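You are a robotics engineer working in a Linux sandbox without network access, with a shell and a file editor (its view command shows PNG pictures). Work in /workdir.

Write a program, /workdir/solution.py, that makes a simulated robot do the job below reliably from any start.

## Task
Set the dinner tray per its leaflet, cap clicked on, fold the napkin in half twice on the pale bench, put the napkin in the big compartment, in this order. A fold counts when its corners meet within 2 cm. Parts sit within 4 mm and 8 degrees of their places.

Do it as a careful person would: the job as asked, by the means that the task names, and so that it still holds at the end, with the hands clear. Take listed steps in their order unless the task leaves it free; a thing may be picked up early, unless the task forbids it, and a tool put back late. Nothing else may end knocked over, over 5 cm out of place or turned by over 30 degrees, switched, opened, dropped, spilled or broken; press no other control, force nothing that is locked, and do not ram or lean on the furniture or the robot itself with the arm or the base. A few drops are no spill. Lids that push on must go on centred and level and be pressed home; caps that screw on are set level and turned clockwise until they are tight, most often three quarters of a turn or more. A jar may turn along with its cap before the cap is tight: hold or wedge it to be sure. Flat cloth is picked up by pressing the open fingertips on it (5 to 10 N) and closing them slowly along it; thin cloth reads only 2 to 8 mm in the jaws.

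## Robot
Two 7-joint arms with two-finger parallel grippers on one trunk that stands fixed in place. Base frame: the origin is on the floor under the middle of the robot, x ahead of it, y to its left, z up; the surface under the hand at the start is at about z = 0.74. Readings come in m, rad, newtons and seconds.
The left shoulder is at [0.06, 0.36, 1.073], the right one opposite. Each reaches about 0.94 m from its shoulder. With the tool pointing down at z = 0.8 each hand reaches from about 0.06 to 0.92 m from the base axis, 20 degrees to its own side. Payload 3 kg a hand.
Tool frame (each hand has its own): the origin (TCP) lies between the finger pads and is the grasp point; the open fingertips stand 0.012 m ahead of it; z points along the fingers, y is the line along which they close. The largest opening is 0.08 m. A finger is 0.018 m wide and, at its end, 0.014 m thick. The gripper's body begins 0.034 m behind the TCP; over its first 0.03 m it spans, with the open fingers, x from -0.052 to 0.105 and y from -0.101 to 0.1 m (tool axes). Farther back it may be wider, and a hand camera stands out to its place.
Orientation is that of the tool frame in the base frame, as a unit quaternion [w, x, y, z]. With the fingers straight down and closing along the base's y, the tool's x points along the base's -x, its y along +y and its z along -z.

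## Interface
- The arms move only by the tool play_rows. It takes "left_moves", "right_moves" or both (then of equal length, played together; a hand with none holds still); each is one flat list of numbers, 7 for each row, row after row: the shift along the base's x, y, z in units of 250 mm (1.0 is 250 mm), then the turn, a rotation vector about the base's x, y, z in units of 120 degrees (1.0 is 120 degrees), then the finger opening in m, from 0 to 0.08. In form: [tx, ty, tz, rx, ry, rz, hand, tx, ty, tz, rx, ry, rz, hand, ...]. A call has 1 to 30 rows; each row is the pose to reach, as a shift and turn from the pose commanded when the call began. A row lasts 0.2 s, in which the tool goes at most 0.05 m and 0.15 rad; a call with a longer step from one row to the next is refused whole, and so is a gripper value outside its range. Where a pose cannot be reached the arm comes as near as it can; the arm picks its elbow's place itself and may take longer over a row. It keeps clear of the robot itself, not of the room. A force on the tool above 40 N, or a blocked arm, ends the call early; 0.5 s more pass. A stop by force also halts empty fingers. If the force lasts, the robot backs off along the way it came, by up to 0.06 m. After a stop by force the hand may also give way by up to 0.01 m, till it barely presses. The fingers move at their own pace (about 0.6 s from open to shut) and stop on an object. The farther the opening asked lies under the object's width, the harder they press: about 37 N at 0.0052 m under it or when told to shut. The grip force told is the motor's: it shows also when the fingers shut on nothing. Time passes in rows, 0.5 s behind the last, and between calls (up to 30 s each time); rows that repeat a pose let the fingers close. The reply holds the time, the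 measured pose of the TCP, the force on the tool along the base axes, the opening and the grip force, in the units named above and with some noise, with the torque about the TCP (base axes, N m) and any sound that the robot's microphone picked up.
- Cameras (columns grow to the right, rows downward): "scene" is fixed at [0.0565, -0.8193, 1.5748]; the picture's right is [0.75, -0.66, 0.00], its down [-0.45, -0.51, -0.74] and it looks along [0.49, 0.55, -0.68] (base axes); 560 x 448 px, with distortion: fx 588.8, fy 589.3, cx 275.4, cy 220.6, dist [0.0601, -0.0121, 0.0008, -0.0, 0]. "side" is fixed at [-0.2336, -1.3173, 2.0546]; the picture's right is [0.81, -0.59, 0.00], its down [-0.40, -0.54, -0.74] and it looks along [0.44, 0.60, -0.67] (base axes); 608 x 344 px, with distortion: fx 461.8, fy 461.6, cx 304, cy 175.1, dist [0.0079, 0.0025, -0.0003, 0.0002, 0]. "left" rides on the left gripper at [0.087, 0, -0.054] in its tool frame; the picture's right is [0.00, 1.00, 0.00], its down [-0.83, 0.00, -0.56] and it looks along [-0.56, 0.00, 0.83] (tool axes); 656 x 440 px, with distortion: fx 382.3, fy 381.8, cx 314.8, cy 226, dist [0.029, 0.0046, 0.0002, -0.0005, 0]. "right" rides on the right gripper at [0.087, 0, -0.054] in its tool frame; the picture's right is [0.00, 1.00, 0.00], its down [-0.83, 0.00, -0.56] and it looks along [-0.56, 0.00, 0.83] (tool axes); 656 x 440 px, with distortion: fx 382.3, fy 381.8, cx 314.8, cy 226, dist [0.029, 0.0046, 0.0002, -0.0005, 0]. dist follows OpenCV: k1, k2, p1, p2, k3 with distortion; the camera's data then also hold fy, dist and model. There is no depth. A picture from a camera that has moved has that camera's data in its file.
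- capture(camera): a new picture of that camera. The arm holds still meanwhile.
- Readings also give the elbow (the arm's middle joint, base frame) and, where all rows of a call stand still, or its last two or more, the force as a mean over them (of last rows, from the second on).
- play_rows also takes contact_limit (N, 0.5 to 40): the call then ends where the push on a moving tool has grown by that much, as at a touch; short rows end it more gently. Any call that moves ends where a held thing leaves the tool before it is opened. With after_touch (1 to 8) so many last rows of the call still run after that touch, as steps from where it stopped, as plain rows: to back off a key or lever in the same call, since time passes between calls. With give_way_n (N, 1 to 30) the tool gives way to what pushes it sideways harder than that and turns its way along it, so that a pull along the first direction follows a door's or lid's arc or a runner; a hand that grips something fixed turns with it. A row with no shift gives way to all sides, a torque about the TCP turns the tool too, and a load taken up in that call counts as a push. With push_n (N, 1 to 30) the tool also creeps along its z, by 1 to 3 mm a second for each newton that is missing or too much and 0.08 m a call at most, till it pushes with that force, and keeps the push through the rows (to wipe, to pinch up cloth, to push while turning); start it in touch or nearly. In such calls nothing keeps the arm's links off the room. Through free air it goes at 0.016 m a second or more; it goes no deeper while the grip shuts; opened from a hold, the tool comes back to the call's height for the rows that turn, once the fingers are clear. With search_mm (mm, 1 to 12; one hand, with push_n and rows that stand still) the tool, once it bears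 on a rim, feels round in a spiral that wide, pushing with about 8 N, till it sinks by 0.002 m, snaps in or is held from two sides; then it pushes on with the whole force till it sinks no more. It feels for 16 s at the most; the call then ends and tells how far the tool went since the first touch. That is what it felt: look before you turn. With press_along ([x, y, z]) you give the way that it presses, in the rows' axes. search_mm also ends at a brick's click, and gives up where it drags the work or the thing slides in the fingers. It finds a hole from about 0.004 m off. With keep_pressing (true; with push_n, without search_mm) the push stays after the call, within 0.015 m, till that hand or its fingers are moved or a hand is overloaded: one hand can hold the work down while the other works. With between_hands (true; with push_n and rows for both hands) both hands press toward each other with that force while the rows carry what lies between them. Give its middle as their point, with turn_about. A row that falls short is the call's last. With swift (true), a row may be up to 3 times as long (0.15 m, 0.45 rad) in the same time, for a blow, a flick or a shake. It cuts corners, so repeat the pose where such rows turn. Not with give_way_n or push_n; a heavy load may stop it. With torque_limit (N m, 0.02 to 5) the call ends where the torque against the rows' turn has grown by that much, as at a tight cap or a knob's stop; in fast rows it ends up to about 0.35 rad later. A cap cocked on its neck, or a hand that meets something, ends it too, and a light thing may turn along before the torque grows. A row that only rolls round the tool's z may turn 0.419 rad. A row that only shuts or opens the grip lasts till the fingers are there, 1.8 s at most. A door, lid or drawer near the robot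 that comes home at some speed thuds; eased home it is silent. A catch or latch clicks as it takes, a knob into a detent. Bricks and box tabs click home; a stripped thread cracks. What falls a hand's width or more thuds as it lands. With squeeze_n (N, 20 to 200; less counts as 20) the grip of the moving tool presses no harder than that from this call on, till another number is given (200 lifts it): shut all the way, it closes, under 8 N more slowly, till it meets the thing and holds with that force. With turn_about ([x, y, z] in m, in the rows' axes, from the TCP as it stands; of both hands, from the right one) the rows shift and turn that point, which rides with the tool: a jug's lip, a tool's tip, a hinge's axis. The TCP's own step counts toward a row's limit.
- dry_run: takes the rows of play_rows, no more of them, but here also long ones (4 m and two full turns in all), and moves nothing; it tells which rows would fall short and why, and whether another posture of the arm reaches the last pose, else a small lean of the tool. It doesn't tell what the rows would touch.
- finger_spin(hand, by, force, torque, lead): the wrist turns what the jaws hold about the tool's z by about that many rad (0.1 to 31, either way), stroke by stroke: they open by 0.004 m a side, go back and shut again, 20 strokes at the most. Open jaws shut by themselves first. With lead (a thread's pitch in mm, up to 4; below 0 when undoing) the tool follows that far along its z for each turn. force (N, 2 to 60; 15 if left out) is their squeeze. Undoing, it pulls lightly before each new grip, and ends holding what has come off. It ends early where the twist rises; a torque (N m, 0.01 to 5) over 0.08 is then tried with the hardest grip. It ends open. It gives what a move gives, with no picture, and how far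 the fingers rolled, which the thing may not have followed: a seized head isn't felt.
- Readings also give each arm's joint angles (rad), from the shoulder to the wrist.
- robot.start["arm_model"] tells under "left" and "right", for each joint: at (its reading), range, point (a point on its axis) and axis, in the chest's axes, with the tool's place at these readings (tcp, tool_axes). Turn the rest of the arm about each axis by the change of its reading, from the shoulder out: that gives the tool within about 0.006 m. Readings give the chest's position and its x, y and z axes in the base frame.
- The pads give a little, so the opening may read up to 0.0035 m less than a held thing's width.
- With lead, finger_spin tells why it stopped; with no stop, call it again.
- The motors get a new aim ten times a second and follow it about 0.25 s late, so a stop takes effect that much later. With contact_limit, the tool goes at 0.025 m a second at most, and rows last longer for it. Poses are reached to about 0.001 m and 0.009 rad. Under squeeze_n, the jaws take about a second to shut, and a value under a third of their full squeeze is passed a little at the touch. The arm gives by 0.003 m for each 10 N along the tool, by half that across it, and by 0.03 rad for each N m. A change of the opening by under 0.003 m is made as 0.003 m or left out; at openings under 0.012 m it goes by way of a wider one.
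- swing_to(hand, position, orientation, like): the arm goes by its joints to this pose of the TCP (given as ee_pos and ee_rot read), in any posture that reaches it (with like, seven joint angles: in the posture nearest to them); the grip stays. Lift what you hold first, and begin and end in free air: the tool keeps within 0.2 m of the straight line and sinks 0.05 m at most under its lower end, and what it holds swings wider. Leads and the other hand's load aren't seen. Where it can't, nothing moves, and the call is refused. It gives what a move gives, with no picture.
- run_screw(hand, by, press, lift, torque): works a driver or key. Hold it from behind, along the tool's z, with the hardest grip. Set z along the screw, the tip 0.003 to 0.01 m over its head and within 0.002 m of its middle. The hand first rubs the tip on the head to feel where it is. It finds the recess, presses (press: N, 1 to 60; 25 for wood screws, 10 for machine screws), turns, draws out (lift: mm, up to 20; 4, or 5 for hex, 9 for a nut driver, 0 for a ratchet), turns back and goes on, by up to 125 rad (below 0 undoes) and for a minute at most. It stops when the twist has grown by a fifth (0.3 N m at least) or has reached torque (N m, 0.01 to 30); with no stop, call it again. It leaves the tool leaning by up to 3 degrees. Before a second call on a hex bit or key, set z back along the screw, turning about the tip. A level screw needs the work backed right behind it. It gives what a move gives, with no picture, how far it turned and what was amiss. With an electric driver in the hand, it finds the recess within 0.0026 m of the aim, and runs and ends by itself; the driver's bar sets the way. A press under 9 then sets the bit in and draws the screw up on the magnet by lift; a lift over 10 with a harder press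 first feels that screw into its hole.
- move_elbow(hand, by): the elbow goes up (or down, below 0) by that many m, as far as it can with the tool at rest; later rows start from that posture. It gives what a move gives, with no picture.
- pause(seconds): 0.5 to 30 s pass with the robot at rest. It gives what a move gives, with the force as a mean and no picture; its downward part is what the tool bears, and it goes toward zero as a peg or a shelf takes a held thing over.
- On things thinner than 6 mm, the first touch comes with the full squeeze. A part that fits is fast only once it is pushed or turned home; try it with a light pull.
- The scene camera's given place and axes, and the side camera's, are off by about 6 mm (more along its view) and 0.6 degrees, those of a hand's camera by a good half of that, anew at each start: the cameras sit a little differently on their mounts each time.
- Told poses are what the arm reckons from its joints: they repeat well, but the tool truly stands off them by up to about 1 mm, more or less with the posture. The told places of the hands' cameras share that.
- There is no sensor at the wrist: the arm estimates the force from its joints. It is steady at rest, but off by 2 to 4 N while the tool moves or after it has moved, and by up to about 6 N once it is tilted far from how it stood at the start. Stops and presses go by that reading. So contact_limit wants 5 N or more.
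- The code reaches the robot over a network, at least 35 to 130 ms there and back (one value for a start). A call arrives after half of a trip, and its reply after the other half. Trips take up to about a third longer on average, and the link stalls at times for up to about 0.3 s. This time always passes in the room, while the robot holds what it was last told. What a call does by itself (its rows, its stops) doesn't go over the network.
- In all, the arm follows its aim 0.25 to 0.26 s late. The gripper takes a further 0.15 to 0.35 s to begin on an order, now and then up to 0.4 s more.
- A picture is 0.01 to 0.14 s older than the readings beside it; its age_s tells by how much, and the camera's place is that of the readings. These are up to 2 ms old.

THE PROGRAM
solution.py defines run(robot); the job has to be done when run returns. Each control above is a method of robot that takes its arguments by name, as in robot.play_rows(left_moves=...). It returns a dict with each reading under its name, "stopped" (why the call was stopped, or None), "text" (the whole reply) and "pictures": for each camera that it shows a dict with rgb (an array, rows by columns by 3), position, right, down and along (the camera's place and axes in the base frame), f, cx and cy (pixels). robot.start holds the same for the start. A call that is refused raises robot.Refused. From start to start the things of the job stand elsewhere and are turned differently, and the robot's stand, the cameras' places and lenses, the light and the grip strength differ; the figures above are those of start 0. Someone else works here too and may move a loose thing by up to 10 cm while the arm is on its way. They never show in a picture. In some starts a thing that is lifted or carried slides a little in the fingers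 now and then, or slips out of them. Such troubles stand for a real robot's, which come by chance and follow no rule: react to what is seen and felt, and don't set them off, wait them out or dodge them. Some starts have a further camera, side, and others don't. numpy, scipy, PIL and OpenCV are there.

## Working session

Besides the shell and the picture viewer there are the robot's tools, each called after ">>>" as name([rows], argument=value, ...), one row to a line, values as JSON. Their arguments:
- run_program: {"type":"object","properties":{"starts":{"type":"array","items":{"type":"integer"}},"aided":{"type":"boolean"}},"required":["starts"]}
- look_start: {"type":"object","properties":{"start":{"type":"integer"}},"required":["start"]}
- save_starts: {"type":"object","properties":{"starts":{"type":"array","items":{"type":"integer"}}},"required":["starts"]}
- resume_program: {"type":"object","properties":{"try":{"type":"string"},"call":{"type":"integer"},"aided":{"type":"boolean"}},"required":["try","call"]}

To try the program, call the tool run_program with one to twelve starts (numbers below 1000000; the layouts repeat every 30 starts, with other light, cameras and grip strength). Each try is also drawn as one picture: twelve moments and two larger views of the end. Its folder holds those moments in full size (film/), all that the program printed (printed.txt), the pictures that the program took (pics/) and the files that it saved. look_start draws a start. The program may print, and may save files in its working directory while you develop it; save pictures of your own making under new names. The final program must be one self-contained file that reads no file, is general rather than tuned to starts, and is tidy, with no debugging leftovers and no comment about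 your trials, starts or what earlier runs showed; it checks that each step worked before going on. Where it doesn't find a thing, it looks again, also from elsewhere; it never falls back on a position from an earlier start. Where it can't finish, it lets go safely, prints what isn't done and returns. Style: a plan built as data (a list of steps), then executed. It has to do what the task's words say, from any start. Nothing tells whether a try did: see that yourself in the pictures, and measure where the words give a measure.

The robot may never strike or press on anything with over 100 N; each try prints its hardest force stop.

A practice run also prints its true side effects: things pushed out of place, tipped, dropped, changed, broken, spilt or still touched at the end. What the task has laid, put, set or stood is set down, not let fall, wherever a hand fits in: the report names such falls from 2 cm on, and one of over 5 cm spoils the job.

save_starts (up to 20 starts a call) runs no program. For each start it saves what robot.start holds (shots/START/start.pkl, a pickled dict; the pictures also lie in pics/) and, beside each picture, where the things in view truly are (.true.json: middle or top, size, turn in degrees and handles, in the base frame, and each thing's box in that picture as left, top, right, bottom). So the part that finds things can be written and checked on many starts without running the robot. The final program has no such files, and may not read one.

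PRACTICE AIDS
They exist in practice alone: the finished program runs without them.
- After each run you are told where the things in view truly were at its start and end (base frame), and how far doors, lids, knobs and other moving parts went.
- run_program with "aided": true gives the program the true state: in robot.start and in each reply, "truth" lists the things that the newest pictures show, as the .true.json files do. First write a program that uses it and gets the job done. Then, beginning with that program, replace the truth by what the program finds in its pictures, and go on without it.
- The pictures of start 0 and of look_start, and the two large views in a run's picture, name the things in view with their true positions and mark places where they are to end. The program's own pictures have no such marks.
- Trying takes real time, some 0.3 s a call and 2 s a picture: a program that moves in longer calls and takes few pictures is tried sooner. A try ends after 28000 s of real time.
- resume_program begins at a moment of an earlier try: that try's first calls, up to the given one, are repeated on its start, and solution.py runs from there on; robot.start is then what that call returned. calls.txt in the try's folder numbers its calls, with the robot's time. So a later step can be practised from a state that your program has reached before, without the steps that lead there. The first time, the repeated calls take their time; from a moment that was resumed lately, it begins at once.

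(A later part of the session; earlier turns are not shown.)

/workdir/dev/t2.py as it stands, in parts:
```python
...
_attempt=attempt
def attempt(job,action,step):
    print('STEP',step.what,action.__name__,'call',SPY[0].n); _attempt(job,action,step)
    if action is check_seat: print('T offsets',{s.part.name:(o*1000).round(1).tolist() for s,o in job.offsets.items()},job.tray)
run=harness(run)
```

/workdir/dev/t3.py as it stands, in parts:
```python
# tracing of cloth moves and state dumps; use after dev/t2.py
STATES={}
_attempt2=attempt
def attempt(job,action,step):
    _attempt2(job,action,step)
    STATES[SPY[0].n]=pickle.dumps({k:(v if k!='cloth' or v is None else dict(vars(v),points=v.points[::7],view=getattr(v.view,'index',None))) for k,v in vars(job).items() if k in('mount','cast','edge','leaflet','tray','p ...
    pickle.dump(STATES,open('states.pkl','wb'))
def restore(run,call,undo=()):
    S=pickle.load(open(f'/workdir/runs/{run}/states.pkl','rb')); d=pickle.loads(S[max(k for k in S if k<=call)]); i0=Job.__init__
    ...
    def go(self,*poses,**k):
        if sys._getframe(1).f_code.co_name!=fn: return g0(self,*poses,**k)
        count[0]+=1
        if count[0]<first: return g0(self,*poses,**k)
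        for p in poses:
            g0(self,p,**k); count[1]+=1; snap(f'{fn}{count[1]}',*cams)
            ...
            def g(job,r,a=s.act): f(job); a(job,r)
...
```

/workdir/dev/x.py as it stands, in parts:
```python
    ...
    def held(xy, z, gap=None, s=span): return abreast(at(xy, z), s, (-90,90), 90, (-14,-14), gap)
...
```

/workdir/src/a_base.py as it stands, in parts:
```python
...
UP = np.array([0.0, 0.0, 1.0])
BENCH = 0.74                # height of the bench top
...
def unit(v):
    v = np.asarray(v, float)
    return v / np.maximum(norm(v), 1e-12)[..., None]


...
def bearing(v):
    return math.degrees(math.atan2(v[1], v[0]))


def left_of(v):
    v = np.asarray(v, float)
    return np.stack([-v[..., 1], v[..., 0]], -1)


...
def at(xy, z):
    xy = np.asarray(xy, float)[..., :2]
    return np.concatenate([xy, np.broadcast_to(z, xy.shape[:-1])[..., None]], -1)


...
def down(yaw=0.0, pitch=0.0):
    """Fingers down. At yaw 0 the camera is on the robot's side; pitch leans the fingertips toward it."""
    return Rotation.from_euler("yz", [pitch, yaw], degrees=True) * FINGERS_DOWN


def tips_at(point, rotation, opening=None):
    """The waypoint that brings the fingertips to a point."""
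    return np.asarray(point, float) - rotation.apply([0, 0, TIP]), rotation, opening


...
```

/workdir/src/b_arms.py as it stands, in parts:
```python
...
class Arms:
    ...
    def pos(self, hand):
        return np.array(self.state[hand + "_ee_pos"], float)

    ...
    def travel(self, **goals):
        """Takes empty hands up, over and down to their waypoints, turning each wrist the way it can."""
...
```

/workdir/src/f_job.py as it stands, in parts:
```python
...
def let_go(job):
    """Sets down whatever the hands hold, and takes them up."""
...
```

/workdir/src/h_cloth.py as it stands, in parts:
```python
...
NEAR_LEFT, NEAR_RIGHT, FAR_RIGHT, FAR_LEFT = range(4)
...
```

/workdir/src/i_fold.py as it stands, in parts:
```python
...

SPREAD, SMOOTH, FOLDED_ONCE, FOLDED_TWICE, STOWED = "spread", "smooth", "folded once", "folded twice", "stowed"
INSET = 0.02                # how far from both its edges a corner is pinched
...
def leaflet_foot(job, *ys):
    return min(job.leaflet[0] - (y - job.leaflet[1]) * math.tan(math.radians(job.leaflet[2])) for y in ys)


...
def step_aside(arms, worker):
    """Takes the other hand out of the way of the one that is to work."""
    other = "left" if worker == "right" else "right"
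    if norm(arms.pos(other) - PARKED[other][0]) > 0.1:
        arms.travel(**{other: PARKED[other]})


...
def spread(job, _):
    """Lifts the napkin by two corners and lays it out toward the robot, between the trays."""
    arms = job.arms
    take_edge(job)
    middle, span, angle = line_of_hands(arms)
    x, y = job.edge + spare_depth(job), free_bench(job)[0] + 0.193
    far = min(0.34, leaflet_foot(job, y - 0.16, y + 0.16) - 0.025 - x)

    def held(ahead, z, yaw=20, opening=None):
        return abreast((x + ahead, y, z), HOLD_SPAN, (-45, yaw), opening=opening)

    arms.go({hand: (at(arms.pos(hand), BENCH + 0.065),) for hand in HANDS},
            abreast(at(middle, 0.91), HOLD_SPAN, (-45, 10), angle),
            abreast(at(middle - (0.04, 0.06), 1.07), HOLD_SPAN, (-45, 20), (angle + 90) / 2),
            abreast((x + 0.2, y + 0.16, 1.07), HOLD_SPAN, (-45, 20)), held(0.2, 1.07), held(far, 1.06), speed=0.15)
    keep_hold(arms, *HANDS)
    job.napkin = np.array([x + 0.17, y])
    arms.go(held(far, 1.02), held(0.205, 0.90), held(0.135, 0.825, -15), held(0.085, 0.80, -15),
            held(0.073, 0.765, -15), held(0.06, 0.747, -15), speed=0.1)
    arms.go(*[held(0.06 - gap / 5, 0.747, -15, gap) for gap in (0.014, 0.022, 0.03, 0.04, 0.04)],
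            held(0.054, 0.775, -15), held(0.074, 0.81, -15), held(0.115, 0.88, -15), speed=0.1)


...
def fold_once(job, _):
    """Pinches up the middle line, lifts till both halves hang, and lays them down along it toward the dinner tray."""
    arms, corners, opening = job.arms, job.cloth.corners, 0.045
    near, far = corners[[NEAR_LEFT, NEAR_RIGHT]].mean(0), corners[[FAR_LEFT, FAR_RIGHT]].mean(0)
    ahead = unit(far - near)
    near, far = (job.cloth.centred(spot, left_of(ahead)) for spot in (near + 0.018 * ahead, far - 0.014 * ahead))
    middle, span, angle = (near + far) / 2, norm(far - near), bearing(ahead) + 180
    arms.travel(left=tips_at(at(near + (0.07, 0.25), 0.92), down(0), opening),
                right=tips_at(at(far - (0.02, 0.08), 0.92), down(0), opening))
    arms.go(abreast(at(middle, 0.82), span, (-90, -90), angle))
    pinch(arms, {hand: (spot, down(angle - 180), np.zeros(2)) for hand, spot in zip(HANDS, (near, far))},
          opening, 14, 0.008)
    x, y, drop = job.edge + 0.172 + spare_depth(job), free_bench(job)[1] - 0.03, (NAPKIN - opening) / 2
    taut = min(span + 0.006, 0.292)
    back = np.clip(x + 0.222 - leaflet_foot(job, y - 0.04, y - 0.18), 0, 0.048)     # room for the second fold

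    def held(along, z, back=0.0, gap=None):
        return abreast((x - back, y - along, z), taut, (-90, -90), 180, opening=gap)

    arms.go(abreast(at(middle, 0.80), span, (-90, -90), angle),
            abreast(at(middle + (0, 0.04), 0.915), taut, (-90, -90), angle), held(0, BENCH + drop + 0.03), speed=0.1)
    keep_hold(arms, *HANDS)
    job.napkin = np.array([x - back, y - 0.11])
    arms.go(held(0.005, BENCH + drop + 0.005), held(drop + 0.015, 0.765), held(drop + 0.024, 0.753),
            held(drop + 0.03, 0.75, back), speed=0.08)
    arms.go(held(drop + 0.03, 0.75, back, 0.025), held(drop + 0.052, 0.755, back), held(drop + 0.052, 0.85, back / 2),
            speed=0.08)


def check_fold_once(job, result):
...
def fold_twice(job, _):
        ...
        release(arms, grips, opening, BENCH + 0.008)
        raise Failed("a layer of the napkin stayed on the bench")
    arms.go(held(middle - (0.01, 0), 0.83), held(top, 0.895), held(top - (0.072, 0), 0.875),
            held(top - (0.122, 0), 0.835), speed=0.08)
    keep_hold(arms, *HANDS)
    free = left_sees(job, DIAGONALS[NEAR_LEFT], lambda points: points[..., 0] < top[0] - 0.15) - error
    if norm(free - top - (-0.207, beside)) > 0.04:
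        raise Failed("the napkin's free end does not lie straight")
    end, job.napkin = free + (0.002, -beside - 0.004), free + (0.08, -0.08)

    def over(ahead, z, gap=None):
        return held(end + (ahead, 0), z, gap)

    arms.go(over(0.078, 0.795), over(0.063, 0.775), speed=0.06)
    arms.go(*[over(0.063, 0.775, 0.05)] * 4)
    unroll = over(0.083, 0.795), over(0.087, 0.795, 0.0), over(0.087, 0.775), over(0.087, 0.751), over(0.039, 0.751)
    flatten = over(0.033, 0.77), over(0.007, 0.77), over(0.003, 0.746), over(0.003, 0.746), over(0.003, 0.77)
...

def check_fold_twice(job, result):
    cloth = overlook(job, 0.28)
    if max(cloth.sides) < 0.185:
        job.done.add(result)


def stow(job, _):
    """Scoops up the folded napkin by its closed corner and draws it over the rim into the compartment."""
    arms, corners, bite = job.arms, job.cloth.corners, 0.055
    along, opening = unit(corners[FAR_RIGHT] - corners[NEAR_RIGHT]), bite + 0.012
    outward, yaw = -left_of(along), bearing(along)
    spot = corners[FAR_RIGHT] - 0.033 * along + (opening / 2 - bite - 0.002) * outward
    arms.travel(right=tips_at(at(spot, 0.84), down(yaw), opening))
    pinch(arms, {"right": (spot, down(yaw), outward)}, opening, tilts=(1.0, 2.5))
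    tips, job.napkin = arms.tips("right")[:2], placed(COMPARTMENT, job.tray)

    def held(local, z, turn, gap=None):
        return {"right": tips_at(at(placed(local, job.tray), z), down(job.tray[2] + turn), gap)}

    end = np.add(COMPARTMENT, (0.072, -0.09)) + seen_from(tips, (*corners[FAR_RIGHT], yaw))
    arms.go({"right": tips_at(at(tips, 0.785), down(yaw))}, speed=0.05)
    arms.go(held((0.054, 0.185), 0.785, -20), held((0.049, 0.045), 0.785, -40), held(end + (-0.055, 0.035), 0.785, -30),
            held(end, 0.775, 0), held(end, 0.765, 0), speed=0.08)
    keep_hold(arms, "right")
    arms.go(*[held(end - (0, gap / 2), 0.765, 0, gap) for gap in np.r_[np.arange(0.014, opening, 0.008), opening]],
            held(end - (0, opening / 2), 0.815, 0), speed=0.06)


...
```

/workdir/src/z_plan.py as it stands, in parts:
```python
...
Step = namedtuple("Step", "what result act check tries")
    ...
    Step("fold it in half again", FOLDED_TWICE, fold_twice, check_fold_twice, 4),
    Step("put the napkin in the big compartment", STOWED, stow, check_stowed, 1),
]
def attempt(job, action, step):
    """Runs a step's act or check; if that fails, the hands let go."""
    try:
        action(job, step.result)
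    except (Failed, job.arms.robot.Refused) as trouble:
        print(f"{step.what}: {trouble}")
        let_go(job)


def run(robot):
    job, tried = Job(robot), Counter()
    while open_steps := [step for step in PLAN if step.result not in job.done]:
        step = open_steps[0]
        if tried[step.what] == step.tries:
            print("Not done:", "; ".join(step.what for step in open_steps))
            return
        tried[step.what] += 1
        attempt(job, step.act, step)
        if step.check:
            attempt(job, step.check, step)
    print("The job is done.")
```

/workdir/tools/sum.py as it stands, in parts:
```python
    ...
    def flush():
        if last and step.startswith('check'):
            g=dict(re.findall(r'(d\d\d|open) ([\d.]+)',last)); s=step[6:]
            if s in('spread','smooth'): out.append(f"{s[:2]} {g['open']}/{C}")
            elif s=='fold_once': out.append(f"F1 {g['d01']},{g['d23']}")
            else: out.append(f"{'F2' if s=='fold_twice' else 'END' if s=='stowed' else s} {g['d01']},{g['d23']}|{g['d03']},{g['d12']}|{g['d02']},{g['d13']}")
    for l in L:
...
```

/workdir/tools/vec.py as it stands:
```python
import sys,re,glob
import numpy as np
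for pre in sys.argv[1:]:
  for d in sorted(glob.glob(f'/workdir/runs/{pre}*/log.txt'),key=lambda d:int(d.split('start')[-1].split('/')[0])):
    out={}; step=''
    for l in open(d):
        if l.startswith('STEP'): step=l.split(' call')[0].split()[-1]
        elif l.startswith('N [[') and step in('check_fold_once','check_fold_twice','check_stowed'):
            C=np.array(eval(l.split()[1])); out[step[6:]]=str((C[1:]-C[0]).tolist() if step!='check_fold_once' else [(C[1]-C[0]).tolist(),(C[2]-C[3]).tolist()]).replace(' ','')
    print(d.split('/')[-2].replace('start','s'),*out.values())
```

```bash
cd /workdir
python3 - <<'E'
import re
p='src/i_fold.py'; s=open(p).read()
s=s.replace('''SPREAD, SMOOTH, FOLDED_ONCE, FOLDED_TWICE, STOWED = "spread", "smooth", "folded once", "folded twice", "stowed"''',
'''SPREAD, SMOOTH, FOLDED_ONCE, FOLDED_TWICE = "spread", "smooth", "folded once", "folded twice"
PRESSED, STOWED = "pressed", "stowed"''')
s=s.replace("far = min(0.34, leaflet_foot(job, y - 0.16, y + 0.16) - 0.025 - x)","far = min(0.39, leaflet_foot(job, y - 0.16, y + 0.16) + 0.01 - x)")
s=s.replace("arms.go(held(far, 1.02), held(0.205, 0.90), held(0.135, 0.825, -15), held(0.085, 0.80, -15),\n            held(0.073, 0.765, -15), held(0.06, 0.747, -15), speed=0.1)",
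"arms.go(held(far - 0.008, 1.02), held(0.225, 0.90), held(0.14, 0.825, -15), held(0.09, 0.80, -15),\n            held(0.083, 0.765, -15), held(0.06, 0.747, -15), speed=0.1)")
s=s.replace('''held(drop + 0.052, 0.85, back / 2),
            speed=0.08)
''','''held(drop + 0.052, 0.85, back / 2),
            speed=0.08)
    arms.go({"left": (arms.pos("left") + (0, 0.2, 0.02),)})
''')
a=s.index("    end, job.napkin = free + (0.002"); b=s.index("def check_fold_twice")
s=s[:a]+'''    end, job.napkin = free + (0.003, 0.007 - beside), free + (0.08, -0.08)

    def over(ahead, z, gap=None):
        poses = held(end + (ahead, 0), z, gap)
        return dict(poses, right=(poses["right"][0] + 0.004 * UP, *poses["right"][1:]))     # the closed side is thicker

    arms.go(over(0.075, 0.785), over(0.052, 0.762), speed=0.06)
    arms.go(*[over(0.052, 0.762, 0.04)] * 6)
    arms.go(over(0.045, 0.756), over(0.01, 0.756), over(-0.005, 0.752), over(-0.012, 0.747), over(-0.012, 0.747),
            speed=0.04)
    arms.go(over(-0.012, 0.78, 0.05), over(0.01, 0.83), speed=0.08)


'''+s[b:]
s=s.replace('''def stow(job, _):''','''def press_hem(job, _):
    """Presses down the end that was held, from the open corner on, which takes the crease out of it."""
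    arms, corners = job.arms, job.cloth.corners
    along = unit(corners[NEAR_RIGHT] - corners[NEAR_LEFT])
    spots = [corners[NEAR_LEFT] + 0.014 * left_of(along) + step * along for step in np.arange(0.014, 0.14, 0.022)]
    rotation = down(bearing(along))
    step_aside(arms, "left")
    arms.travel(left=tips_at(at(spots[0], 0.80), rotation, 0.0))
    arms.go(*[{"left": tips_at(at(spot, BENCH + z), rotation)} for spot in spots + spots[:1]
              for z in (0.03, 0.002, 0.002, 0.03)], speed=0.08)


def check_pressed(job, result):
    check_fold_twice(job, result)


def stow(job, _):''')
open(p,'w').write(s)
p='src/z_plan.py'; s=open(p).read()
s=s.replace('''    Step("put the napkin in''','''    Step("press the fold flat", PRESSED, press_hem, check_pressed, 2),
    Step("put the napkin in''')
s=s.replace('''    """Runs a step's act or check; if that fails, the hands let go."""
    try:
        action(job, step.result)
''','''    """Runs a step's act or check, and tells whether it ran through; if not, the hands let go."""
    try:
        action(job, step.result)
        return True
''').replace('''        let_go(job)
''','''        let_go(job)
        return False
''').replace('''        if step.check:
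            attempt(job, step.check, step)
''','''        if step.check and not attempt(job, step.check, step):
            attempt(job, step.check, step)
''')
open(p,'w').write(s)
s=open('dev/t2.py').read()
s=s.replace("SPY[0].n); _attempt(job,action,step)\n","SPY[0].n); ok=_attempt(job,action,step)\n").replace("for s,o in job.offsets.items()},job.tray)\n","for s,o in job.offsets.items()},job.tray)\n    return ok\n")
open('dev/t2.py','w').write(s)
s=open('dev/t3.py').read()
s=s.replace("    _attempt2(job,action,step)\n","    ok=_attempt2(job,action,step)\n").replace("    pickle.dump(STATES,open('states.pkl','wb'))\n","    pickle.dump(STATES,open('states.pkl','wb')); return ok\n")
open('dev/t3.py','w').write(s)
s=open('tools/vec.py').read()
s=s.replace("'check_fold_twice',","'check_fold_twice','check_pressed',")
open('tools/vec.py','w').write(s)
s=open('tools/sum.py').read()
s=s.replace('''            else: out.append(f"{'F2' if s=='fold_twice' else 'END' if s=='stowed' else s} {g['d01']},{g['d23']}|{g['d03']},{g['d12']}|{g['d02']},{g['d13']}")''',
'''            else: out.append(f"{'F2' if s=='fold_twice' else 'END' if s=='stowed' else s[:2]} {max(int(v) for k,v in g.items() if k!='open')}")''')
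open('tools/sum.py','w').write(s)
E
echo 'preset(7)' > dev/x.py; tools/build.sh dev/t2.py dev/t3.py dev/x.py
```

```text
(no output)
```

>>> run_program(starts=[32,42,47,50,54,40,43,44,45,46,48,49], aided=true)

```text
start 32: the program ran to its end; ended at 272 s after 112 calls; force stops 0; side effects: none; picture: runs/106_start32/film.png
truly, at the start (base frame, m): tea cup middle [0.449, 0.182, 0.78], turned -95.0 degrees; dipping dish middle [0.442, 0.1, 0.757], turned -95.0 degrees; vinegar flask middle [0.435, 0.024, 0.779], turned -95.0 degrees; tea cup lid middle [0.523, 0.135, 0.758], turned -95.0 degrees; walnut chopstick middle [0.353, 0.11, 0.759], turned -95.0 degrees; walnut chopstick middle [0.387, 0.107, 0.759], turned -95.0 degrees; flask cap middle [0.515, 0.045, 0.754], turned -95.0 degrees; napkin middle [0.672, 0.265, 0.757], its own corners [[0.613, 0.327, 0.741], [0.594, 0.187, 0.741], [0.751, 0.199, 0.741], [0.734, 0.344, 0.741]], 25% lying open; pale bench top [0.696, -0.25, 0.74], turned -90.0 degrees; big compartment top [0.576, -0.525, 0.745], turned -90.0 degrees; dinner tray leaflet middle [0.768, -0.142, 0.873], turned -82.0 degrees; grey prep tray middle [0.445, 0.102, 0.748], turned -95.0 degrees; dinner tray middle [0.521, -0.525, 0.748], turned -90.0 degrees; bamboo peg middle [0.509, 0.525, 0.791], turned -90.0 degrees; bamboo peg middle [0.465, 0.525, 0.791], turned -90.0 degrees; bamboo peg middle [0.553, 0.525, 0.791], turned -90.0 degrees
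truly, at the end (base frame, m): tea cup middle [0.449, 0.182, 0.78], turned -95.0 degrees; dipping dish middle [0.442, 0.1, 0.757], turned -95.0 degrees; vinegar flask middle [0.373, 0.004, 0.763], turned -98.0 degrees; tea cup lid middle [0.523, 0.135, 0.758], turned -95.0 degrees; walnut chopstick middle [0.35, 0.11, 0.759], turned -99.0 degrees; walnut chopstick middle [0.382, 0.099, 0.777], turned -113.0 degrees; flask cap middle [0.515, 0.045, 0.754], turned -95.0 degrees; napkin middle [0.585, -0.52, 0.75], its own corners [[0.509, -0.435, 0.753], [0.513, -0.445, 0.746], [0.532, -0.438, 0.755], [0.52, -0.435, 0.756]], 25% lying open; pale bench top [0.696, -0.25, 0.74], turned -90.0 degrees; big compartment top [0.576, -0.525, 0.745], turned -90.0 degrees; dinner tray middle [0.521, -0.525, 0.748], turned -90.0 degrees; bamboo peg middle [0.465, 0.525, 0.791], turned -90.0 degrees; bamboo peg middle [0.509, 0.525, 0.791], turned -90.0 degrees; bamboo peg middle [0.465, 0.57, 0.791], turned -90.0 degrees; bamboo peg middle [0.553, 0.525, 0.791], turned -90.0 degrees; bamboo peg middle [0.509, 0.57, 0.791], turned -90.0 degrees

start 42: the program ran to its end; ended at 316 s after 142 calls; force stops 1, the hardest at 40 N; side effects: none; picture: runs/106_start42/film.png
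truly, at the start (base frame, m): tea cup middle [0.441, 0.177, 0.78], turned -93.0 degrees; dipping dish middle [0.438, 0.095, 0.757], turned -93.0 degrees; vinegar flask middle [0.434, 0.019, 0.779], turned -93.0 degrees; tea cup lid middle [0.517, 0.133, 0.758], turned -93.0 degrees; walnut chopstick middle [0.349, 0.101, 0.759], turned -93.0 degrees; walnut chopstick middle [0.383, 0.099, 0.759], turned -93.0 degrees; flask cap middle [0.513, 0.043, 0.754], turned -93.0 degrees; napkin middle [0.672, 0.264, 0.757], its own corners [[0.613, 0.327, 0.741], [0.594, 0.187, 0.741], [0.751, 0.198, 0.741], [0.734, 0.344, 0.741]], 25% lying open; pale bench top [0.696, -0.25, 0.74], turned -90.0 degrees; big compartment top [0.576, -0.525, 0.745], turned -90.0 degrees; dinner tray leaflet middle [0.748, -0.129, 0.873], turned -89.0 degrees; dinner tray middle [0.521, -0.525, 0.748], turned -90.0 degrees; grey prep tray middle [0.441, 0.097, 0.748], turned -93.0 degrees; bamboo peg middle [0.597, 0.525, 0.791], turned -90.0 degrees; bamboo peg middle [0.553, 0.525, 0.791], turned -90.0 degrees; bamboo peg middle [0.509, 0.525, 0.791], turned -90.0 degrees
truly, at the end (base frame, m): tea cup middle [0.441, 0.177, 0.78], turned -93.0 degrees; dipping dish middle [0.438, 0.095, 0.757], turned -93.0 degrees; vinegar flask middle [0.365, -0.004, 0.763], turned 85.0 degrees; tea cup lid middle [0.517, 0.133, 0.758], turned -93.0 degrees; walnut chopstick middle [0.341, 0.102, 0.758], turned -101.0 degrees; walnut chopstick middle [0.373, 0.092, 0.777], turned -114.0 degrees; flask cap middle [0.513, 0.043, 0.754], turned -93.0 degrees; napkin middle [0.577, -0.52, 0.75], its own corners [[0.513, -0.437, 0.746], [0.516, -0.447, 0.746], [0.521, -0.429, 0.749], [0.516, -0.42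, 0.749]], 27% lying open; pale bench top [0.696, -0.25, 0.74], turned -90.0 degrees; big compartment top [0.576, -0.525, 0.745], turned -90.0 degrees; dinner tray middle [0.521, -0.525, 0.748], turned -90.0 degrees; bamboo peg middle [0.465, 0.525, 0.791], turned -90.0 degrees; bamboo peg middle [0.509, 0.525, 0.791], turned -90.0 degrees; bamboo peg middle [0.465, 0.57, 0.791], turned -90.0 degrees; bamboo peg middle [0.553, 0.525, 0.791], turned -90.0 degrees; bamboo peg middle [0.509, 0.57, 0.791], turned -90.0 degrees

start 47: the program ran to its end; ended at 260 s after 112 calls; force stops 0; side effects: none; picture: runs/106_start47/film.png
truly, at the start (base frame, m): tea cup middle [0.431, 0.166, 0.78], turned -90.0 degrees; dipping dish middle [0.432, 0.084, 0.757], turned -90.0 degrees; vinegar flask middle [0.432, 0.008, 0.779], turned -90.0 degrees; tea cup lid middle [0.509, 0.127, 0.758], turned -90.0 degrees; walnut chopstick middle [0.343, 0.086, 0.759], turned -90.0 degrees; walnut chopstick middle [0.377, 0.086, 0.759], turned -90.0 degrees; flask cap middle [0.51, 0.037, 0.754], turned -90.0 degrees; napkin middle [0.672, 0.264, 0.757], its own corners [[0.613, 0.327, 0.741], [0.594, 0.187, 0.741], [0.751, 0.198, 0.741], [0.734, 0.344, 0.741]], 25% lying open; pale bench top [0.696, -0.25, 0.74], turned -90.0 degrees; big compartment top [0.576, -0.525, 0.745], turned -90.0 degrees; grey prep tray middle [0.435, 0.086, 0.748], turned -90.0 degrees; dinner tray leaflet middle [0.77, -0.17, 0.873], turned -93.0 degrees; bamboo peg middle [0.553, 0.525, 0.791], turned -90.0 degrees; bamboo peg middle [0.509, 0.525, 0.791], turned -90.0 degrees; bamboo peg middle [0.597, 0.525, 0.791], turned -90.0 degrees; bamboo peg middle [0.465,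 0.525, 0.791], turned -90.0 degrees
truly, at the end (base frame, m): tea cup middle [0.431, 0.167, 0.78], turned -90.0 degrees; dipping dish middle [0.431, 0.086, 0.757], turned -90.0 degrees; vinegar flask middle [0.382, -0.003, 0.763], turned -84.0 degrees; tea cup lid middle [0.509, 0.128, 0.758], turned -90.0 degrees; walnut chopstick middle [0.342, 0.088, 0.759], turned -91.0 degrees; walnut chopstick middle [0.379, 0.106, 0.754], turned -107.0 degrees; flask cap middle [0.509, 0.038, 0.754], turned -90.0 degrees; napkin middle [0.584, -0.532, 0.75], its own corners [[0.505, -0.456, 0.747], [0.512, -0.462, 0.746], [0.514, -0.45, 0.752], [0.513, -0.448, 0.748]], 26% lying open; pale bench top [0.696, -0.25, 0.74], turned -90.0 degrees; big compartment top [0.576, -0.525, 0.745], turned -90.0 degrees; dinner tray middle [0.521, -0.525, 0.748], turned -90.0 degrees; bamboo peg middle [0.465, 0.525, 0.791], turned -90.0 degrees; bamboo peg middle [0.509, 0.525, 0.791], turned -90.0 degrees; bamboo peg middle [0.465, 0.57, 0.791], turned -90.0 degrees; bamboo peg middle [0.553, 0.525, 0.791], turned -90.0 degrees; bamboo peg middle [0.509, 0.57, 0.791], turned -90.0 degrees

start 50: the program ran to its end; ended at 156 s after 85 calls; force stops 0; side effects: none; picture: runs/106_start50/film.png
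truly, at the start (base frame, m): tea cup middle [0.495, 0.222, 0.78], turned -86.0 degrees; dipping dish middle [0.5, 0.14, 0.757], turned -86.0 degrees; vinegar flask middle [0.505, 0.064, 0.779], turned -86.0 degrees; tea cup lid middle [0.576, 0.187, 0.758], turned -86.0 degrees; walnut chopstick middle [0.411, 0.137, 0.759], turned -86.0 degrees; walnut chopstick middle [0.445, 0.139, 0.759], turned -86.0 degrees; flask cap middle [0.581, 0.097, 0.754], turned -86.0 degrees; napkin middle [0.722, 0.315, 0.757], its own corners [[0.663, 0.377, 0.741], [0.644, 0.237, 0.741], [0.801, 0.249, 0.741], [0.784, 0.394, 0.741]], 25% lying open; pale bench top [0.746, -0.2, 0.74], turned -90.0 degrees; big compartment top [0.626, -0.475, 0.745], turned -90.0 degrees; grey prep tray middle [0.503, 0.142, 0.748], turned -86.0 degrees; dinner tray leaflet middle [0.927, -0.195, 0.873], turned -108.0 degrees; bamboo peg middle [0.515, 0.575, 0.791], turned -90.0 degrees; bamboo peg middle [0.559, 0.575, 0.791], turned -90.0 degrees; bamboo peg middle [0.603, 0.575, 0.791], turned -90.0 degrees; bamboo peg middle [0.647, 0.575, 0.791], turned -90.0 degrees
truly, at the end (base frame, m): tea cup middle [0.495, 0.222, 0.78], turned -86.0 degrees; dipping dish middle [0.5, 0.14, 0.757], turned -86.0 degrees; vinegar flask middle [0.505, 0.064, 0.779], turned -86.0 degrees; tea cup lid middle [0.576, 0.187, 0.758], turned -86.0 degrees; walnut chopstick middle [0.411, 0.137, 0.759], turned -86.0 degrees; walnut chopstick middle [0.445, 0.139, 0.759], turned -86.0 degrees; flask cap middle [0.581, 0.097, 0.754], turned -86.0 degrees; napkin middle [0.762, -0.291, 0.759], its own corners [[0.71, -0.247, 0.743], [0.728, -0.31, 0.766], [0.709, -0.308, 0.741], [0.694, -0.237, 0.742]],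 15% lying open; pale bench top [0.746, -0.2, 0.74], turned -90.0 degrees; big compartment top [0.626, -0.475, 0.745], turned -90.0 degrees; bamboo peg middle [0.515, 0.575, 0.791], turned -90.0 degrees; bamboo peg middle [0.559, 0.575, 0.791], turned -90.0 degrees; bamboo peg middle [0.515, 0.62, 0.791], turned -90.0 degrees; bamboo peg middle [0.603, 0.575, 0.791], turned -90.0 degrees; bamboo peg middle [0.559, 0.62, 0.791], turned -90.0 degrees; bamboo peg middle [0.603, 0.62, 0.791], turned -90.0 degrees

start 54: the program ran to its end; ended at 343 s after 149 calls; force stops 0; side effects: none; picture: runs/106_start54/film.png
truly, at the start (base frame, m): tea cup middle [0.443, 0.167, 0.78], turned -86.0 degrees; dipping dish middle [0.449, 0.085, 0.757], turned -86.0 degrees; vinegar flask middle [0.455, 0.009, 0.779], turned -86.0 degrees; tea cup lid middle [0.524, 0.132, 0.758], turned -86.0 degrees; walnut chopstick middle [0.36, 0.08, 0.759], turned -86.0 degrees; walnut chopstick middle [0.394, 0.083, 0.759], turned -86.0 degrees; flask cap middle [0.531, 0.043, 0.754], turned -86.0 degrees; napkin middle [0.672, 0.265, 0.757], its own corners [[0.613, 0.327, 0.741], [0.594, 0.187, 0.741], [0.751, 0.199, 0.741], [0.734, 0.344, 0.741]], 25% lying open; pale bench top [0.696, -0.25, 0.74], turned -90.0 degrees; big compartment top [0.576, -0.525, 0.745], turned -90.0 degrees; grey prep tray middle [0.452, 0.087, 0.748], turned -86.0 degrees; dinner tray leaflet middle [0.863, -0.259, 0.873], turned -83.0 degrees; bamboo peg middle [0.509, 0.525, 0.791], turned -90.0 degrees; bamboo peg middle [0.553, 0.525, 0.791], turned -90.0 degrees; bamboo peg middle [0.465, 0.525, 0.791], turned -90.0 degrees; bamboo peg middle [0.597, 0.525, 0.791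], turned -90.0 degrees
truly, at the end (base frame, m): tea cup middle [0.443, 0.167, 0.78], turned -86.0 degrees; dipping dish middle [0.449, 0.085, 0.757], turned -86.0 degrees; vinegar flask middle [0.455, 0.009, 0.779], turned -86.0 degrees; tea cup lid middle [0.524, 0.132, 0.758], turned -86.0 degrees; walnut chopstick middle [0.36, 0.08, 0.759], turned -86.0 degrees; walnut chopstick middle [0.394, 0.083, 0.759], turned -86.0 degrees; flask cap middle [0.531, 0.043, 0.754], turned -86.0 degrees; napkin middle [0.57, -0.532, 0.755], its own corners [[0.493, -0.472, 0.746], [0.498, -0.473, 0.746], [0.479, -0.472, 0.752], [0.476, -0.472, 0.751]], 25% lying open; pale bench top [0.696, -0.25, 0.74], turned -90.0 degrees; big compartment top [0.576, -0.525, 0.745], turned -90.0 degrees; dinner tray middle [0.521, -0.525, 0.748], turned -90.0 degrees; bamboo peg middle [0.465, 0.57, 0.791], turned -90.0 degrees; peg block middle [0.531, 0.548, 0.749], turned -90.0 degrees; dinner tray leaflet middle [0.863, -0.259, 0.873], turned -83.0 degrees

start 40: the program ran to its end; ended at 261 s after 110 calls; force stops 0; side effects: none; picture: runs/106_start40/film.png
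truly, at the start (base frame, m): tea cup middle [0.456, 0.187, 0.78], turned -95.0 degrees; dipping dish middle [0.448, 0.105, 0.757], turned -95.0 degrees; vinegar flask middle [0.441, 0.03, 0.779], turned -95.0 degrees; tea cup lid middle [0.53, 0.14, 0.758], turned -95.0 degrees; walnut chopstick middle [0.36, 0.116, 0.759], turned -95.0 degrees; walnut chopstick middle [0.394, 0.112, 0.759], turned -95.0 degrees; flask cap middle [0.521, 0.05, 0.754], turned -95.0 degrees; napkin middle [0.672, 0.265, 0.757], its own corners [[0.613, 0.327, 0.741], [0.594, 0.187, 0.741], [0.751, 0.199, 0.741], [0.734, 0.344, 0.741]], 25% lying open; pale bench top [0.696, -0.25, 0.74], turned -90.0 degrees; big compartment top [0.576, -0.525, 0.745], turned -90.0 degrees; grey prep tray middle [0.451, 0.107, 0.748], turned -95.0 degrees; bamboo peg middle [0.509, 0.525, 0.791], turned -90.0 degrees; bamboo peg middle [0.553, 0.525, 0.791], turned -90.0 degrees; bamboo peg middle [0.465, 0.525, 0.791], turned -90.0 degrees; bamboo peg middle [0.597, 0.525, 0.791], turned -90.0 degrees; bamboo peg middle [0.509, 0.57, 0.791], turned -90.0 degrees
truly, at the end (base frame, m): tea cup middle [0.456, 0.187, 0.78], turned -95.0 degrees; dipping dish middle [0.448, 0.105, 0.757], turned -95.0 degrees; vinegar flask middle [0.441, 0.03, 0.779], turned -95.0 degrees; tea cup lid middle [0.53, 0.14, 0.758], turned -95.0 degrees; walnut chopstick middle [0.36, 0.116, 0.759], turned -95.0 degrees; walnut chopstick middle [0.394, 0.112, 0.759], turned -95.0 degrees; flask cap middle [0.521, 0.05, 0.754], turned -95.0 degrees; napkin middle [0.568, -0.528, 0.751], its own corners [[0.484, -0.46, 0.747], [0.491, -0.468, 0.746], [0.491, -0.455, 0.754], [0.477, -0.46, 0.753]], 26% lying open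; pale bench top [0.696, -0.25, 0.74], turned -90.0 degrees; big compartment top [0.576, -0.525, 0.745], turned -90.0 degrees; dinner tray middle [0.521, -0.525, 0.748], turned -90.0 degrees; bamboo peg middle [0.465, 0.525, 0.791], turned -90.0 degrees; bamboo peg middle [0.509, 0.525, 0.791], turned -90.0 degrees; dinner tray leaflet middle [0.864, -0.34, 0.873], turned -99.0 degrees; bamboo peg middle [0.465, 0.57, 0.791], turned -90.0 degrees; bamboo peg middle [0.553, 0.525, 0.791], turned -90.0 degrees

start 43: the program ran to its end; ended at 299 s after 130 calls; force stops 0; side effects: none; picture: runs/106_start43/film.png
truly, at the start (base frame, m): tea cup middle [0.452, 0.189, 0.78], turned -95.0 degrees; dipping dish middle [0.445, 0.107, 0.757], turned -95.0 degrees; vinegar flask middle [0.438, 0.031, 0.779], turned -95.0 degrees; tea cup lid middle [0.526, 0.142, 0.758], turned -95.0 degrees; walnut chopstick middle [0.356, 0.117, 0.759], turned -95.0 degrees; walnut chopstick middle [0.39, 0.114, 0.759], turned -95.0 degrees; flask cap middle [0.518, 0.053, 0.754], turned -95.0 degrees; napkin middle [0.672, 0.265, 0.757], its own corners [[0.613, 0.327, 0.741], [0.594, 0.187, 0.741], [0.751, 0.199, 0.741], [0.734, 0.344, 0.741]], 25% lying open; pale bench top [0.696, -0.25, 0.74], turned -90.0 degrees; big compartment top [0.576, -0.525, 0.745], turned -90.0 degrees; dinner tray leaflet middle [0.849, -0.197, 0.873], turned -102.0 degrees; bamboo peg middle [0.597, 0.525, 0.791], turned -90.0 degrees; bamboo peg middle [0.553, 0.525, 0.791], turned -90.0 degrees; bamboo peg middle [0.509, 0.525, 0.791], turned -90.0 degrees; chopstick cup middle [0.686, 0.548, 0.79], turned -90.0 degrees; bamboo peg middle [0.597, 0.57, 0.791],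 turned -90.0 degrees
truly, at the end (base frame, m): tea cup middle [0.452, 0.189, 0.78], turned -95.0 degrees; dipping dish middle [0.445, 0.107, 0.757], turned -95.0 degrees; vinegar flask middle [0.438, 0.031, 0.779], turned -95.0 degrees; tea cup lid middle [0.526, 0.142, 0.758], turned -95.0 degrees; walnut chopstick middle [0.356, 0.117, 0.759], turned -95.0 degrees; walnut chopstick middle [0.39, 0.114, 0.759], turned -95.0 degrees; flask cap middle [0.518, 0.053, 0.754], turned -95.0 degrees; napkin middle [0.574, -0.53, 0.751], its own corners [[0.496, -0.462, 0.746], [0.502, -0.468, 0.746], [0.539, -0.455, 0.75], [0.532, -0.454, 0.755]], 23% lying open; pale bench top [0.696, -0.25, 0.74], turned -90.0 degrees; big compartment top [0.576, -0.525, 0.745], turned -90.0 degrees; dinner tray middle [0.521, -0.525, 0.748], turned -90.0 degrees; bamboo peg middle [0.465, 0.525, 0.791], turned -90.0 degrees; bamboo peg middle [0.509, 0.525, 0.791], turned -90.0 degrees; bamboo peg middle [0.465, 0.57, 0.791], turned -90.0 degrees; bamboo peg middle [0.553, 0.525, 0.791], turned -90.0 degrees; bamboo peg middle [0.509, 0.57, 0.791], turned -90.0 degrees

start 44: the program ran to its end; ended at 261 s after 112 calls; force stops 0; side effects: none; picture: runs/106_start44/film.png
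truly, at the start (base frame, m): tea cup middle [0.455, 0.172, 0.78], turned -91.0 degrees; dipping dish middle [0.453, 0.09, 0.757], turned -91.0 degrees; vinegar flask middle [0.451, 0.014, 0.779], turned -91.0 degrees; tea cup lid middle [0.532, 0.13, 0.758], turned -91.0 degrees; walnut chopstick middle [0.364, 0.095, 0.759], turned -91.0 degrees; walnut chopstick middle [0.398, 0.094, 0.759], turned -91.0 degrees; flask cap middle [0.53, 0.041, 0.754], turned -91.0 degrees; napkin middle [0.672, 0.264, 0.757], its own corners [[0.613, 0.327, 0.741], [0.594, 0.187, 0.741], [0.751, 0.198, 0.741], [0.734, 0.344, 0.741]], 25% lying open; pale bench top [0.696, -0.25, 0.74], turned -90.0 degrees; big compartment top [0.576, -0.525, 0.745], turned -90.0 degrees; bamboo peg middle [0.509, 0.525, 0.791], turned -90.0 degrees; bamboo peg middle [0.553, 0.525, 0.791], turned -90.0 degrees; bamboo peg middle [0.465, 0.525, 0.791], turned -90.0 degrees; grey prep tray middle [0.456, 0.092, 0.748], turned -91.0 degrees; bamboo peg middle [0.597, 0.525, 0.791], turned -90.0 degrees; dinner tray leaflet middle [0.82, -0.354, 0.873], turned -93.0 degrees
truly, at the end (base frame, m): tea cup middle [0.455, 0.172, 0.78], turned -91.0 degrees; dipping dish middle [0.453, 0.09, 0.757], turned -91.0 degrees; vinegar flask middle [0.384, -0.012, 0.763], turned 90.0 degrees; tea cup lid middle [0.532, 0.13, 0.758], turned -91.0 degrees; walnut chopstick middle [0.356, 0.095, 0.758], turned -101.0 degrees; walnut chopstick middle [0.39, 0.083, 0.774], turned -112.0 degrees; flask cap middle [0.53, 0.041, 0.754], turned -91.0 degrees; napkin middle [0.58, -0.524, 0.753], its own corners [[0.506, -0.441, 0.746], [0.512, -0.446, 0.746], [0.509, -0.453, 0.758], [0.505, -0.452, 0.76]],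 24% lying open; pale bench top [0.696, -0.25, 0.74], turned -90.0 degrees; big compartment top [0.576, -0.525, 0.745], turned -90.0 degrees; dinner tray middle [0.521, -0.525, 0.748], turned -90.0 degrees; dinner tray leaflet middle [0.82, -0.354, 0.873], turned -93.0 degrees; bamboo peg middle [0.465, 0.525, 0.791], turned -90.0 degrees; bamboo peg middle [0.509, 0.525, 0.791], turned -90.0 degrees; bamboo peg middle [0.465, 0.57, 0.791], turned -90.0 degrees; bamboo peg middle [0.553, 0.525, 0.791], turned -90.0 degrees

start 45: the program ran to its end; ended at 268 s after 112 calls; force stops 0; side effects: none; picture: runs/106_start45/film.png
truly, at the start (base frame, m): tea cup middle [0.445, 0.176, 0.78], turned -92.0 degrees; dipping dish middle [0.442, 0.094, 0.757], turned -92.0 degrees; vinegar flask middle [0.439, 0.019, 0.779], turned -92.0 degrees; tea cup lid middle [0.522, 0.133, 0.758], turned -92.0 degrees; walnut chopstick middle [0.353, 0.1, 0.759], turned -92.0 degrees; walnut chopstick middle [0.387, 0.099, 0.759], turned -92.0 degrees; flask cap middle [0.518, 0.043, 0.754], turned -92.0 degrees; napkin middle [0.672, 0.265, 0.757], its own corners [[0.613, 0.327, 0.741], [0.594, 0.187, 0.741], [0.751, 0.199, 0.741], [0.734, 0.344, 0.741]], 25% lying open; pale bench top [0.696, -0.25, 0.74], turned -90.0 degrees; big compartment top [0.576, -0.525, 0.745], turned -90.0 degrees; bamboo peg middle [0.509, 0.525, 0.791], turned -90.0 degrees; bamboo peg middle [0.553, 0.525, 0.791], turned -90.0 degrees; bamboo peg middle [0.465, 0.525, 0.791], turned -90.0 degrees; bamboo peg middle [0.597, 0.525, 0.791], turned -90.0 degrees; dinner tray leaflet middle [0.828, -0.206, 0.873], turned -87.0 degrees; grey prep tray middle [0.445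, 0.096, 0.748], turned -92.0 degrees
truly, at the end (base frame, m): tea cup middle [0.445, 0.176, 0.78], turned -92.0 degrees; dipping dish middle [0.442, 0.094, 0.757], turned -92.0 degrees; vinegar flask middle [0.439, 0.019, 0.779], turned -92.0 degrees; tea cup lid middle [0.522, 0.133, 0.758], turned -92.0 degrees; walnut chopstick middle [0.353, 0.1, 0.759], turned -92.0 degrees; walnut chopstick middle [0.387, 0.099, 0.759], turned -92.0 degrees; flask cap middle [0.518, 0.043, 0.754], turned -92.0 degrees; napkin middle [0.58, -0.52, 0.752], its own corners [[0.52, -0.437, 0.75], [0.522, -0.438, 0.747], [0.516, -0.436, 0.756], [0.507, -0.439, 0.758]], 24% lying open; pale bench top [0.696, -0.25, 0.74], turned -90.0 degrees; big compartment top [0.576, -0.525, 0.745], turned -90.0 degrees; dinner tray middle [0.521, -0.525, 0.748], turned -90.0 degrees; bamboo peg middle [0.465, 0.525, 0.791], turned -90.0 degrees; bamboo peg middle [0.509, 0.525, 0.791], turned -90.0 degrees; bamboo peg middle [0.465, 0.57, 0.791], turned -90.0 degrees; bamboo peg middle [0.553, 0.525, 0.791], turned -90.0 degrees; bamboo peg middle [0.509, 0.57, 0.791], turned -90.0 degrees

start 46: the program ran to its end; ended at 261 s after 110 calls; force stops 0; side effects: none; picture: runs/106_start46/film.png
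truly, at the start (base frame, m): tea cup middle [0.453, 0.2, 0.78], turned -95.0 degrees; dipping dish middle [0.446, 0.118, 0.757], turned -95.0 degrees; vinegar flask middle [0.44, 0.042, 0.779], turned -95.0 degrees; tea cup lid middle [0.528, 0.154, 0.758], turned -95.0 degrees; walnut chopstick middle [0.358, 0.127, 0.759], turned -95.0 degrees; walnut chopstick middle [0.392, 0.124, 0.759], turned -95.0 degrees; flask cap middle [0.52, 0.064, 0.754], turned -95.0 degrees; napkin middle [0.672, 0.265, 0.757], its own corners [[0.613, 0.327, 0.741], [0.594, 0.187, 0.741], [0.751, 0.199, 0.741], [0.734, 0.344, 0.741]], 25% lying open; pale bench top [0.696, -0.25, 0.74], turned -90.0 degrees; big compartment top [0.576, -0.525, 0.745], turned -90.0 degrees; bamboo peg middle [0.553, 0.525, 0.791], turned -90.0 degrees; bamboo peg middle [0.597, 0.525, 0.791], turned -90.0 degrees; bamboo peg middle [0.509, 0.525, 0.791], turned -90.0 degrees; bamboo peg middle [0.465, 0.525, 0.791], turned -90.0 degrees; bamboo peg middle [0.553, 0.57, 0.791], turned -90.0 degrees; bamboo peg middle [0.597, 0.57, 0.791], turned -90.0 degrees
truly, at the end (base frame, m): tea cup middle [0.453, 0.2, 0.78], turned -95.0 degrees; dipping dish middle [0.446, 0.118, 0.757], turned -95.0 degrees; vinegar flask middle [0.44, 0.042, 0.779], turned -95.0 degrees; tea cup lid middle [0.528, 0.154, 0.758], turned -95.0 degrees; walnut chopstick middle [0.358, 0.127, 0.759], turned -95.0 degrees; walnut chopstick middle [0.392, 0.124, 0.759], turned -95.0 degrees; flask cap middle [0.52, 0.064, 0.754], turned -95.0 degrees; napkin middle [0.575, -0.52, 0.75], its own corners [[0.505, -0.44, 0.746], [0.509, -0.448, 0.746], [0.524, -0.431, 0.756], [0.504, -0.431, 0.752]], 27% lying open; pale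 bench top [0.696, -0.25, 0.74], turned -90.0 degrees; big compartment top [0.576, -0.525, 0.745], turned -90.0 degrees; dinner tray middle [0.521, -0.525, 0.748], turned -90.0 degrees; bamboo peg middle [0.465, 0.525, 0.791], turned -90.0 degrees; bamboo peg middle [0.509, 0.525, 0.791], turned -90.0 degrees; bamboo peg middle [0.465, 0.57, 0.791], turned -90.0 degrees; bamboo peg middle [0.553, 0.525, 0.791], turned -90.0 degrees; bamboo peg middle [0.509, 0.57, 0.791], turned -90.0 degrees

start 48: the program ran to its end; ended at 259 s after 112 calls; force stops 0; side effects: none; picture: runs/106_start48/film.png
truly, at the start (base frame, m): tea cup middle [0.45, 0.168, 0.78], turned -96.0 degrees; dipping dish middle [0.442, 0.087, 0.757], turned -96.0 degrees; vinegar flask middle [0.434, 0.011, 0.779], turned -96.0 degrees; tea cup lid middle [0.524, 0.121, 0.758], turned -96.0 degrees; walnut chopstick middle [0.354, 0.098, 0.759], turned -96.0 degrees; walnut chopstick middle [0.388, 0.094, 0.759], turned -96.0 degrees; flask cap middle [0.515, 0.031, 0.754], turned -96.0 degrees; napkin middle [0.672, 0.264, 0.757], its own corners [[0.613, 0.327, 0.741], [0.594, 0.187, 0.741], [0.751, 0.198, 0.741], [0.734, 0.344, 0.741]], 25% lying open; pale bench top [0.696, -0.25, 0.74], turned -90.0 degrees; big compartment top [0.576, -0.525, 0.745], turned -90.0 degrees; dinner tray leaflet middle [0.81, -0.287, 0.873], turned -89.0 degrees; grey prep tray middle [0.445, 0.089, 0.748], turned -96.0 degrees; dinner tray middle [0.521, -0.525, 0.748], turned -90.0 degrees; bamboo peg middle [0.553, 0.525, 0.791], turned -90.0 degrees; bamboo peg middle [0.509, 0.525, 0.791], turned -90.0 degrees; bamboo peg middle [0.597, 0.525, 0.791], turned -90.0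 degrees
truly, at the end (base frame, m): tea cup middle [0.45, 0.168, 0.78], turned -96.0 degrees; dipping dish middle [0.442, 0.087, 0.757], turned -96.0 degrees; vinegar flask middle [0.434, 0.012, 0.779], turned -95.0 degrees; tea cup lid middle [0.524, 0.121, 0.758], turned -96.0 degrees; walnut chopstick middle [0.354, 0.098, 0.759], turned -96.0 degrees; walnut chopstick middle [0.388, 0.094, 0.759], turned -96.0 degrees; flask cap middle [0.515, 0.031, 0.754], turned -96.0 degrees; napkin middle [0.577, -0.521, 0.751], its own corners [[0.508, -0.442, 0.746], [0.513, -0.447, 0.746], [0.518, -0.43, 0.755], [0.513, -0.427, 0.749]], 26% lying open; pale bench top [0.696, -0.25, 0.74], turned -90.0 degrees; big compartment top [0.576, -0.525, 0.745], turned -90.0 degrees; dinner tray middle [0.521, -0.525, 0.748], turned -90.0 degrees; bamboo peg middle [0.465, 0.525, 0.791], turned -90.0 degrees; bamboo peg middle [0.509, 0.525, 0.791], turned -90.0 degrees; bamboo peg middle [0.465, 0.57, 0.791], turned -90.0 degrees; dinner tray leaflet middle [0.81, -0.287, 0.873], turned -89.0 degrees; bamboo peg middle [0.553, 0.525, 0.791], turned -90.0 degrees

start 49: the program ran to its end; ended at 282 s after 110 calls; force stops 0; side effects: none; picture: runs/106_start49/film.png
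truly, at the start (base frame, m): tea cup middle [0.458, 0.182, 0.78], turned -92.0 degrees; dipping dish middle [0.455, 0.1, 0.757], turned -92.0 degrees; vinegar flask middle [0.452, 0.024, 0.779], turned -92.0 degrees; tea cup lid middle [0.534, 0.139, 0.758], turned -92.0 degrees; walnut chopstick middle [0.366, 0.106, 0.759], turned -92.0 degrees; walnut chopstick middle [0.4, 0.104, 0.759], turned -92.0 degrees; flask cap middle [0.531, 0.049, 0.754], turned -92.0 degrees; napkin middle [0.672, 0.265, 0.757], its own corners [[0.613, 0.327, 0.741], [0.594, 0.187, 0.741], [0.751, 0.199, 0.741], [0.734, 0.344, 0.741]], 25% lying open; pale bench top [0.696, -0.25, 0.74], turned -90.0 degrees; big compartment top [0.576, -0.525, 0.745], turned -90.0 degrees; dinner tray leaflet middle [0.872, -0.261, 0.873], turned -102.0 degrees; grey prep tray middle [0.458, 0.102, 0.748], turned -92.0 degrees; bamboo peg middle [0.465, 0.525, 0.791], turned -90.0 degrees; bamboo peg middle [0.509, 0.525, 0.791], turned -90.0 degrees; bamboo peg middle [0.553, 0.525, 0.791], turned -90.0 degrees; bamboo peg middle [0.597, 0.525, 0.791], turned -90.0 degrees
truly, at the end (base frame, m): tea cup middle [0.458, 0.182, 0.78], turned -92.0 degrees; dipping dish middle [0.455, 0.1, 0.757], turned -92.0 degrees; vinegar flask middle [0.398, 0.008, 0.763], turned -79.0 degrees; tea cup lid middle [0.534, 0.139, 0.758], turned -92.0 degrees; walnut chopstick middle [0.352, 0.106, 0.757], turned -115.0 degrees; walnut chopstick middle [0.38, 0.101, 0.759], turned -104.0 degrees; flask cap middle [0.531, 0.049, 0.754], turned -92.0 degrees; napkin middle [0.574, -0.528, 0.75], its own corners [[0.495, -0.455, 0.747], [0.5, -0.459, 0.746], [0.502, -0.45, 0.755], [0.497, -0.448, 0.753]],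 27% lying open; pale bench top [0.696, -0.25, 0.74], turned -90.0 degrees; big compartment top [0.576, -0.525, 0.745], turned -90.0 degrees; dinner tray middle [0.521, -0.525, 0.748], turned -90.0 degrees; bamboo peg middle [0.465, 0.525, 0.791], turned -90.0 degrees; bamboo peg middle [0.509, 0.525, 0.791], turned -90.0 degrees; bamboo peg middle [0.465, 0.57, 0.791], turned -90.0 degrees; bamboo peg middle [0.553, 0.525, 0.791], turned -90.0 degrees; bamboo peg middle [0.509, 0.57, 0.791], turned -90.0 degrees
```

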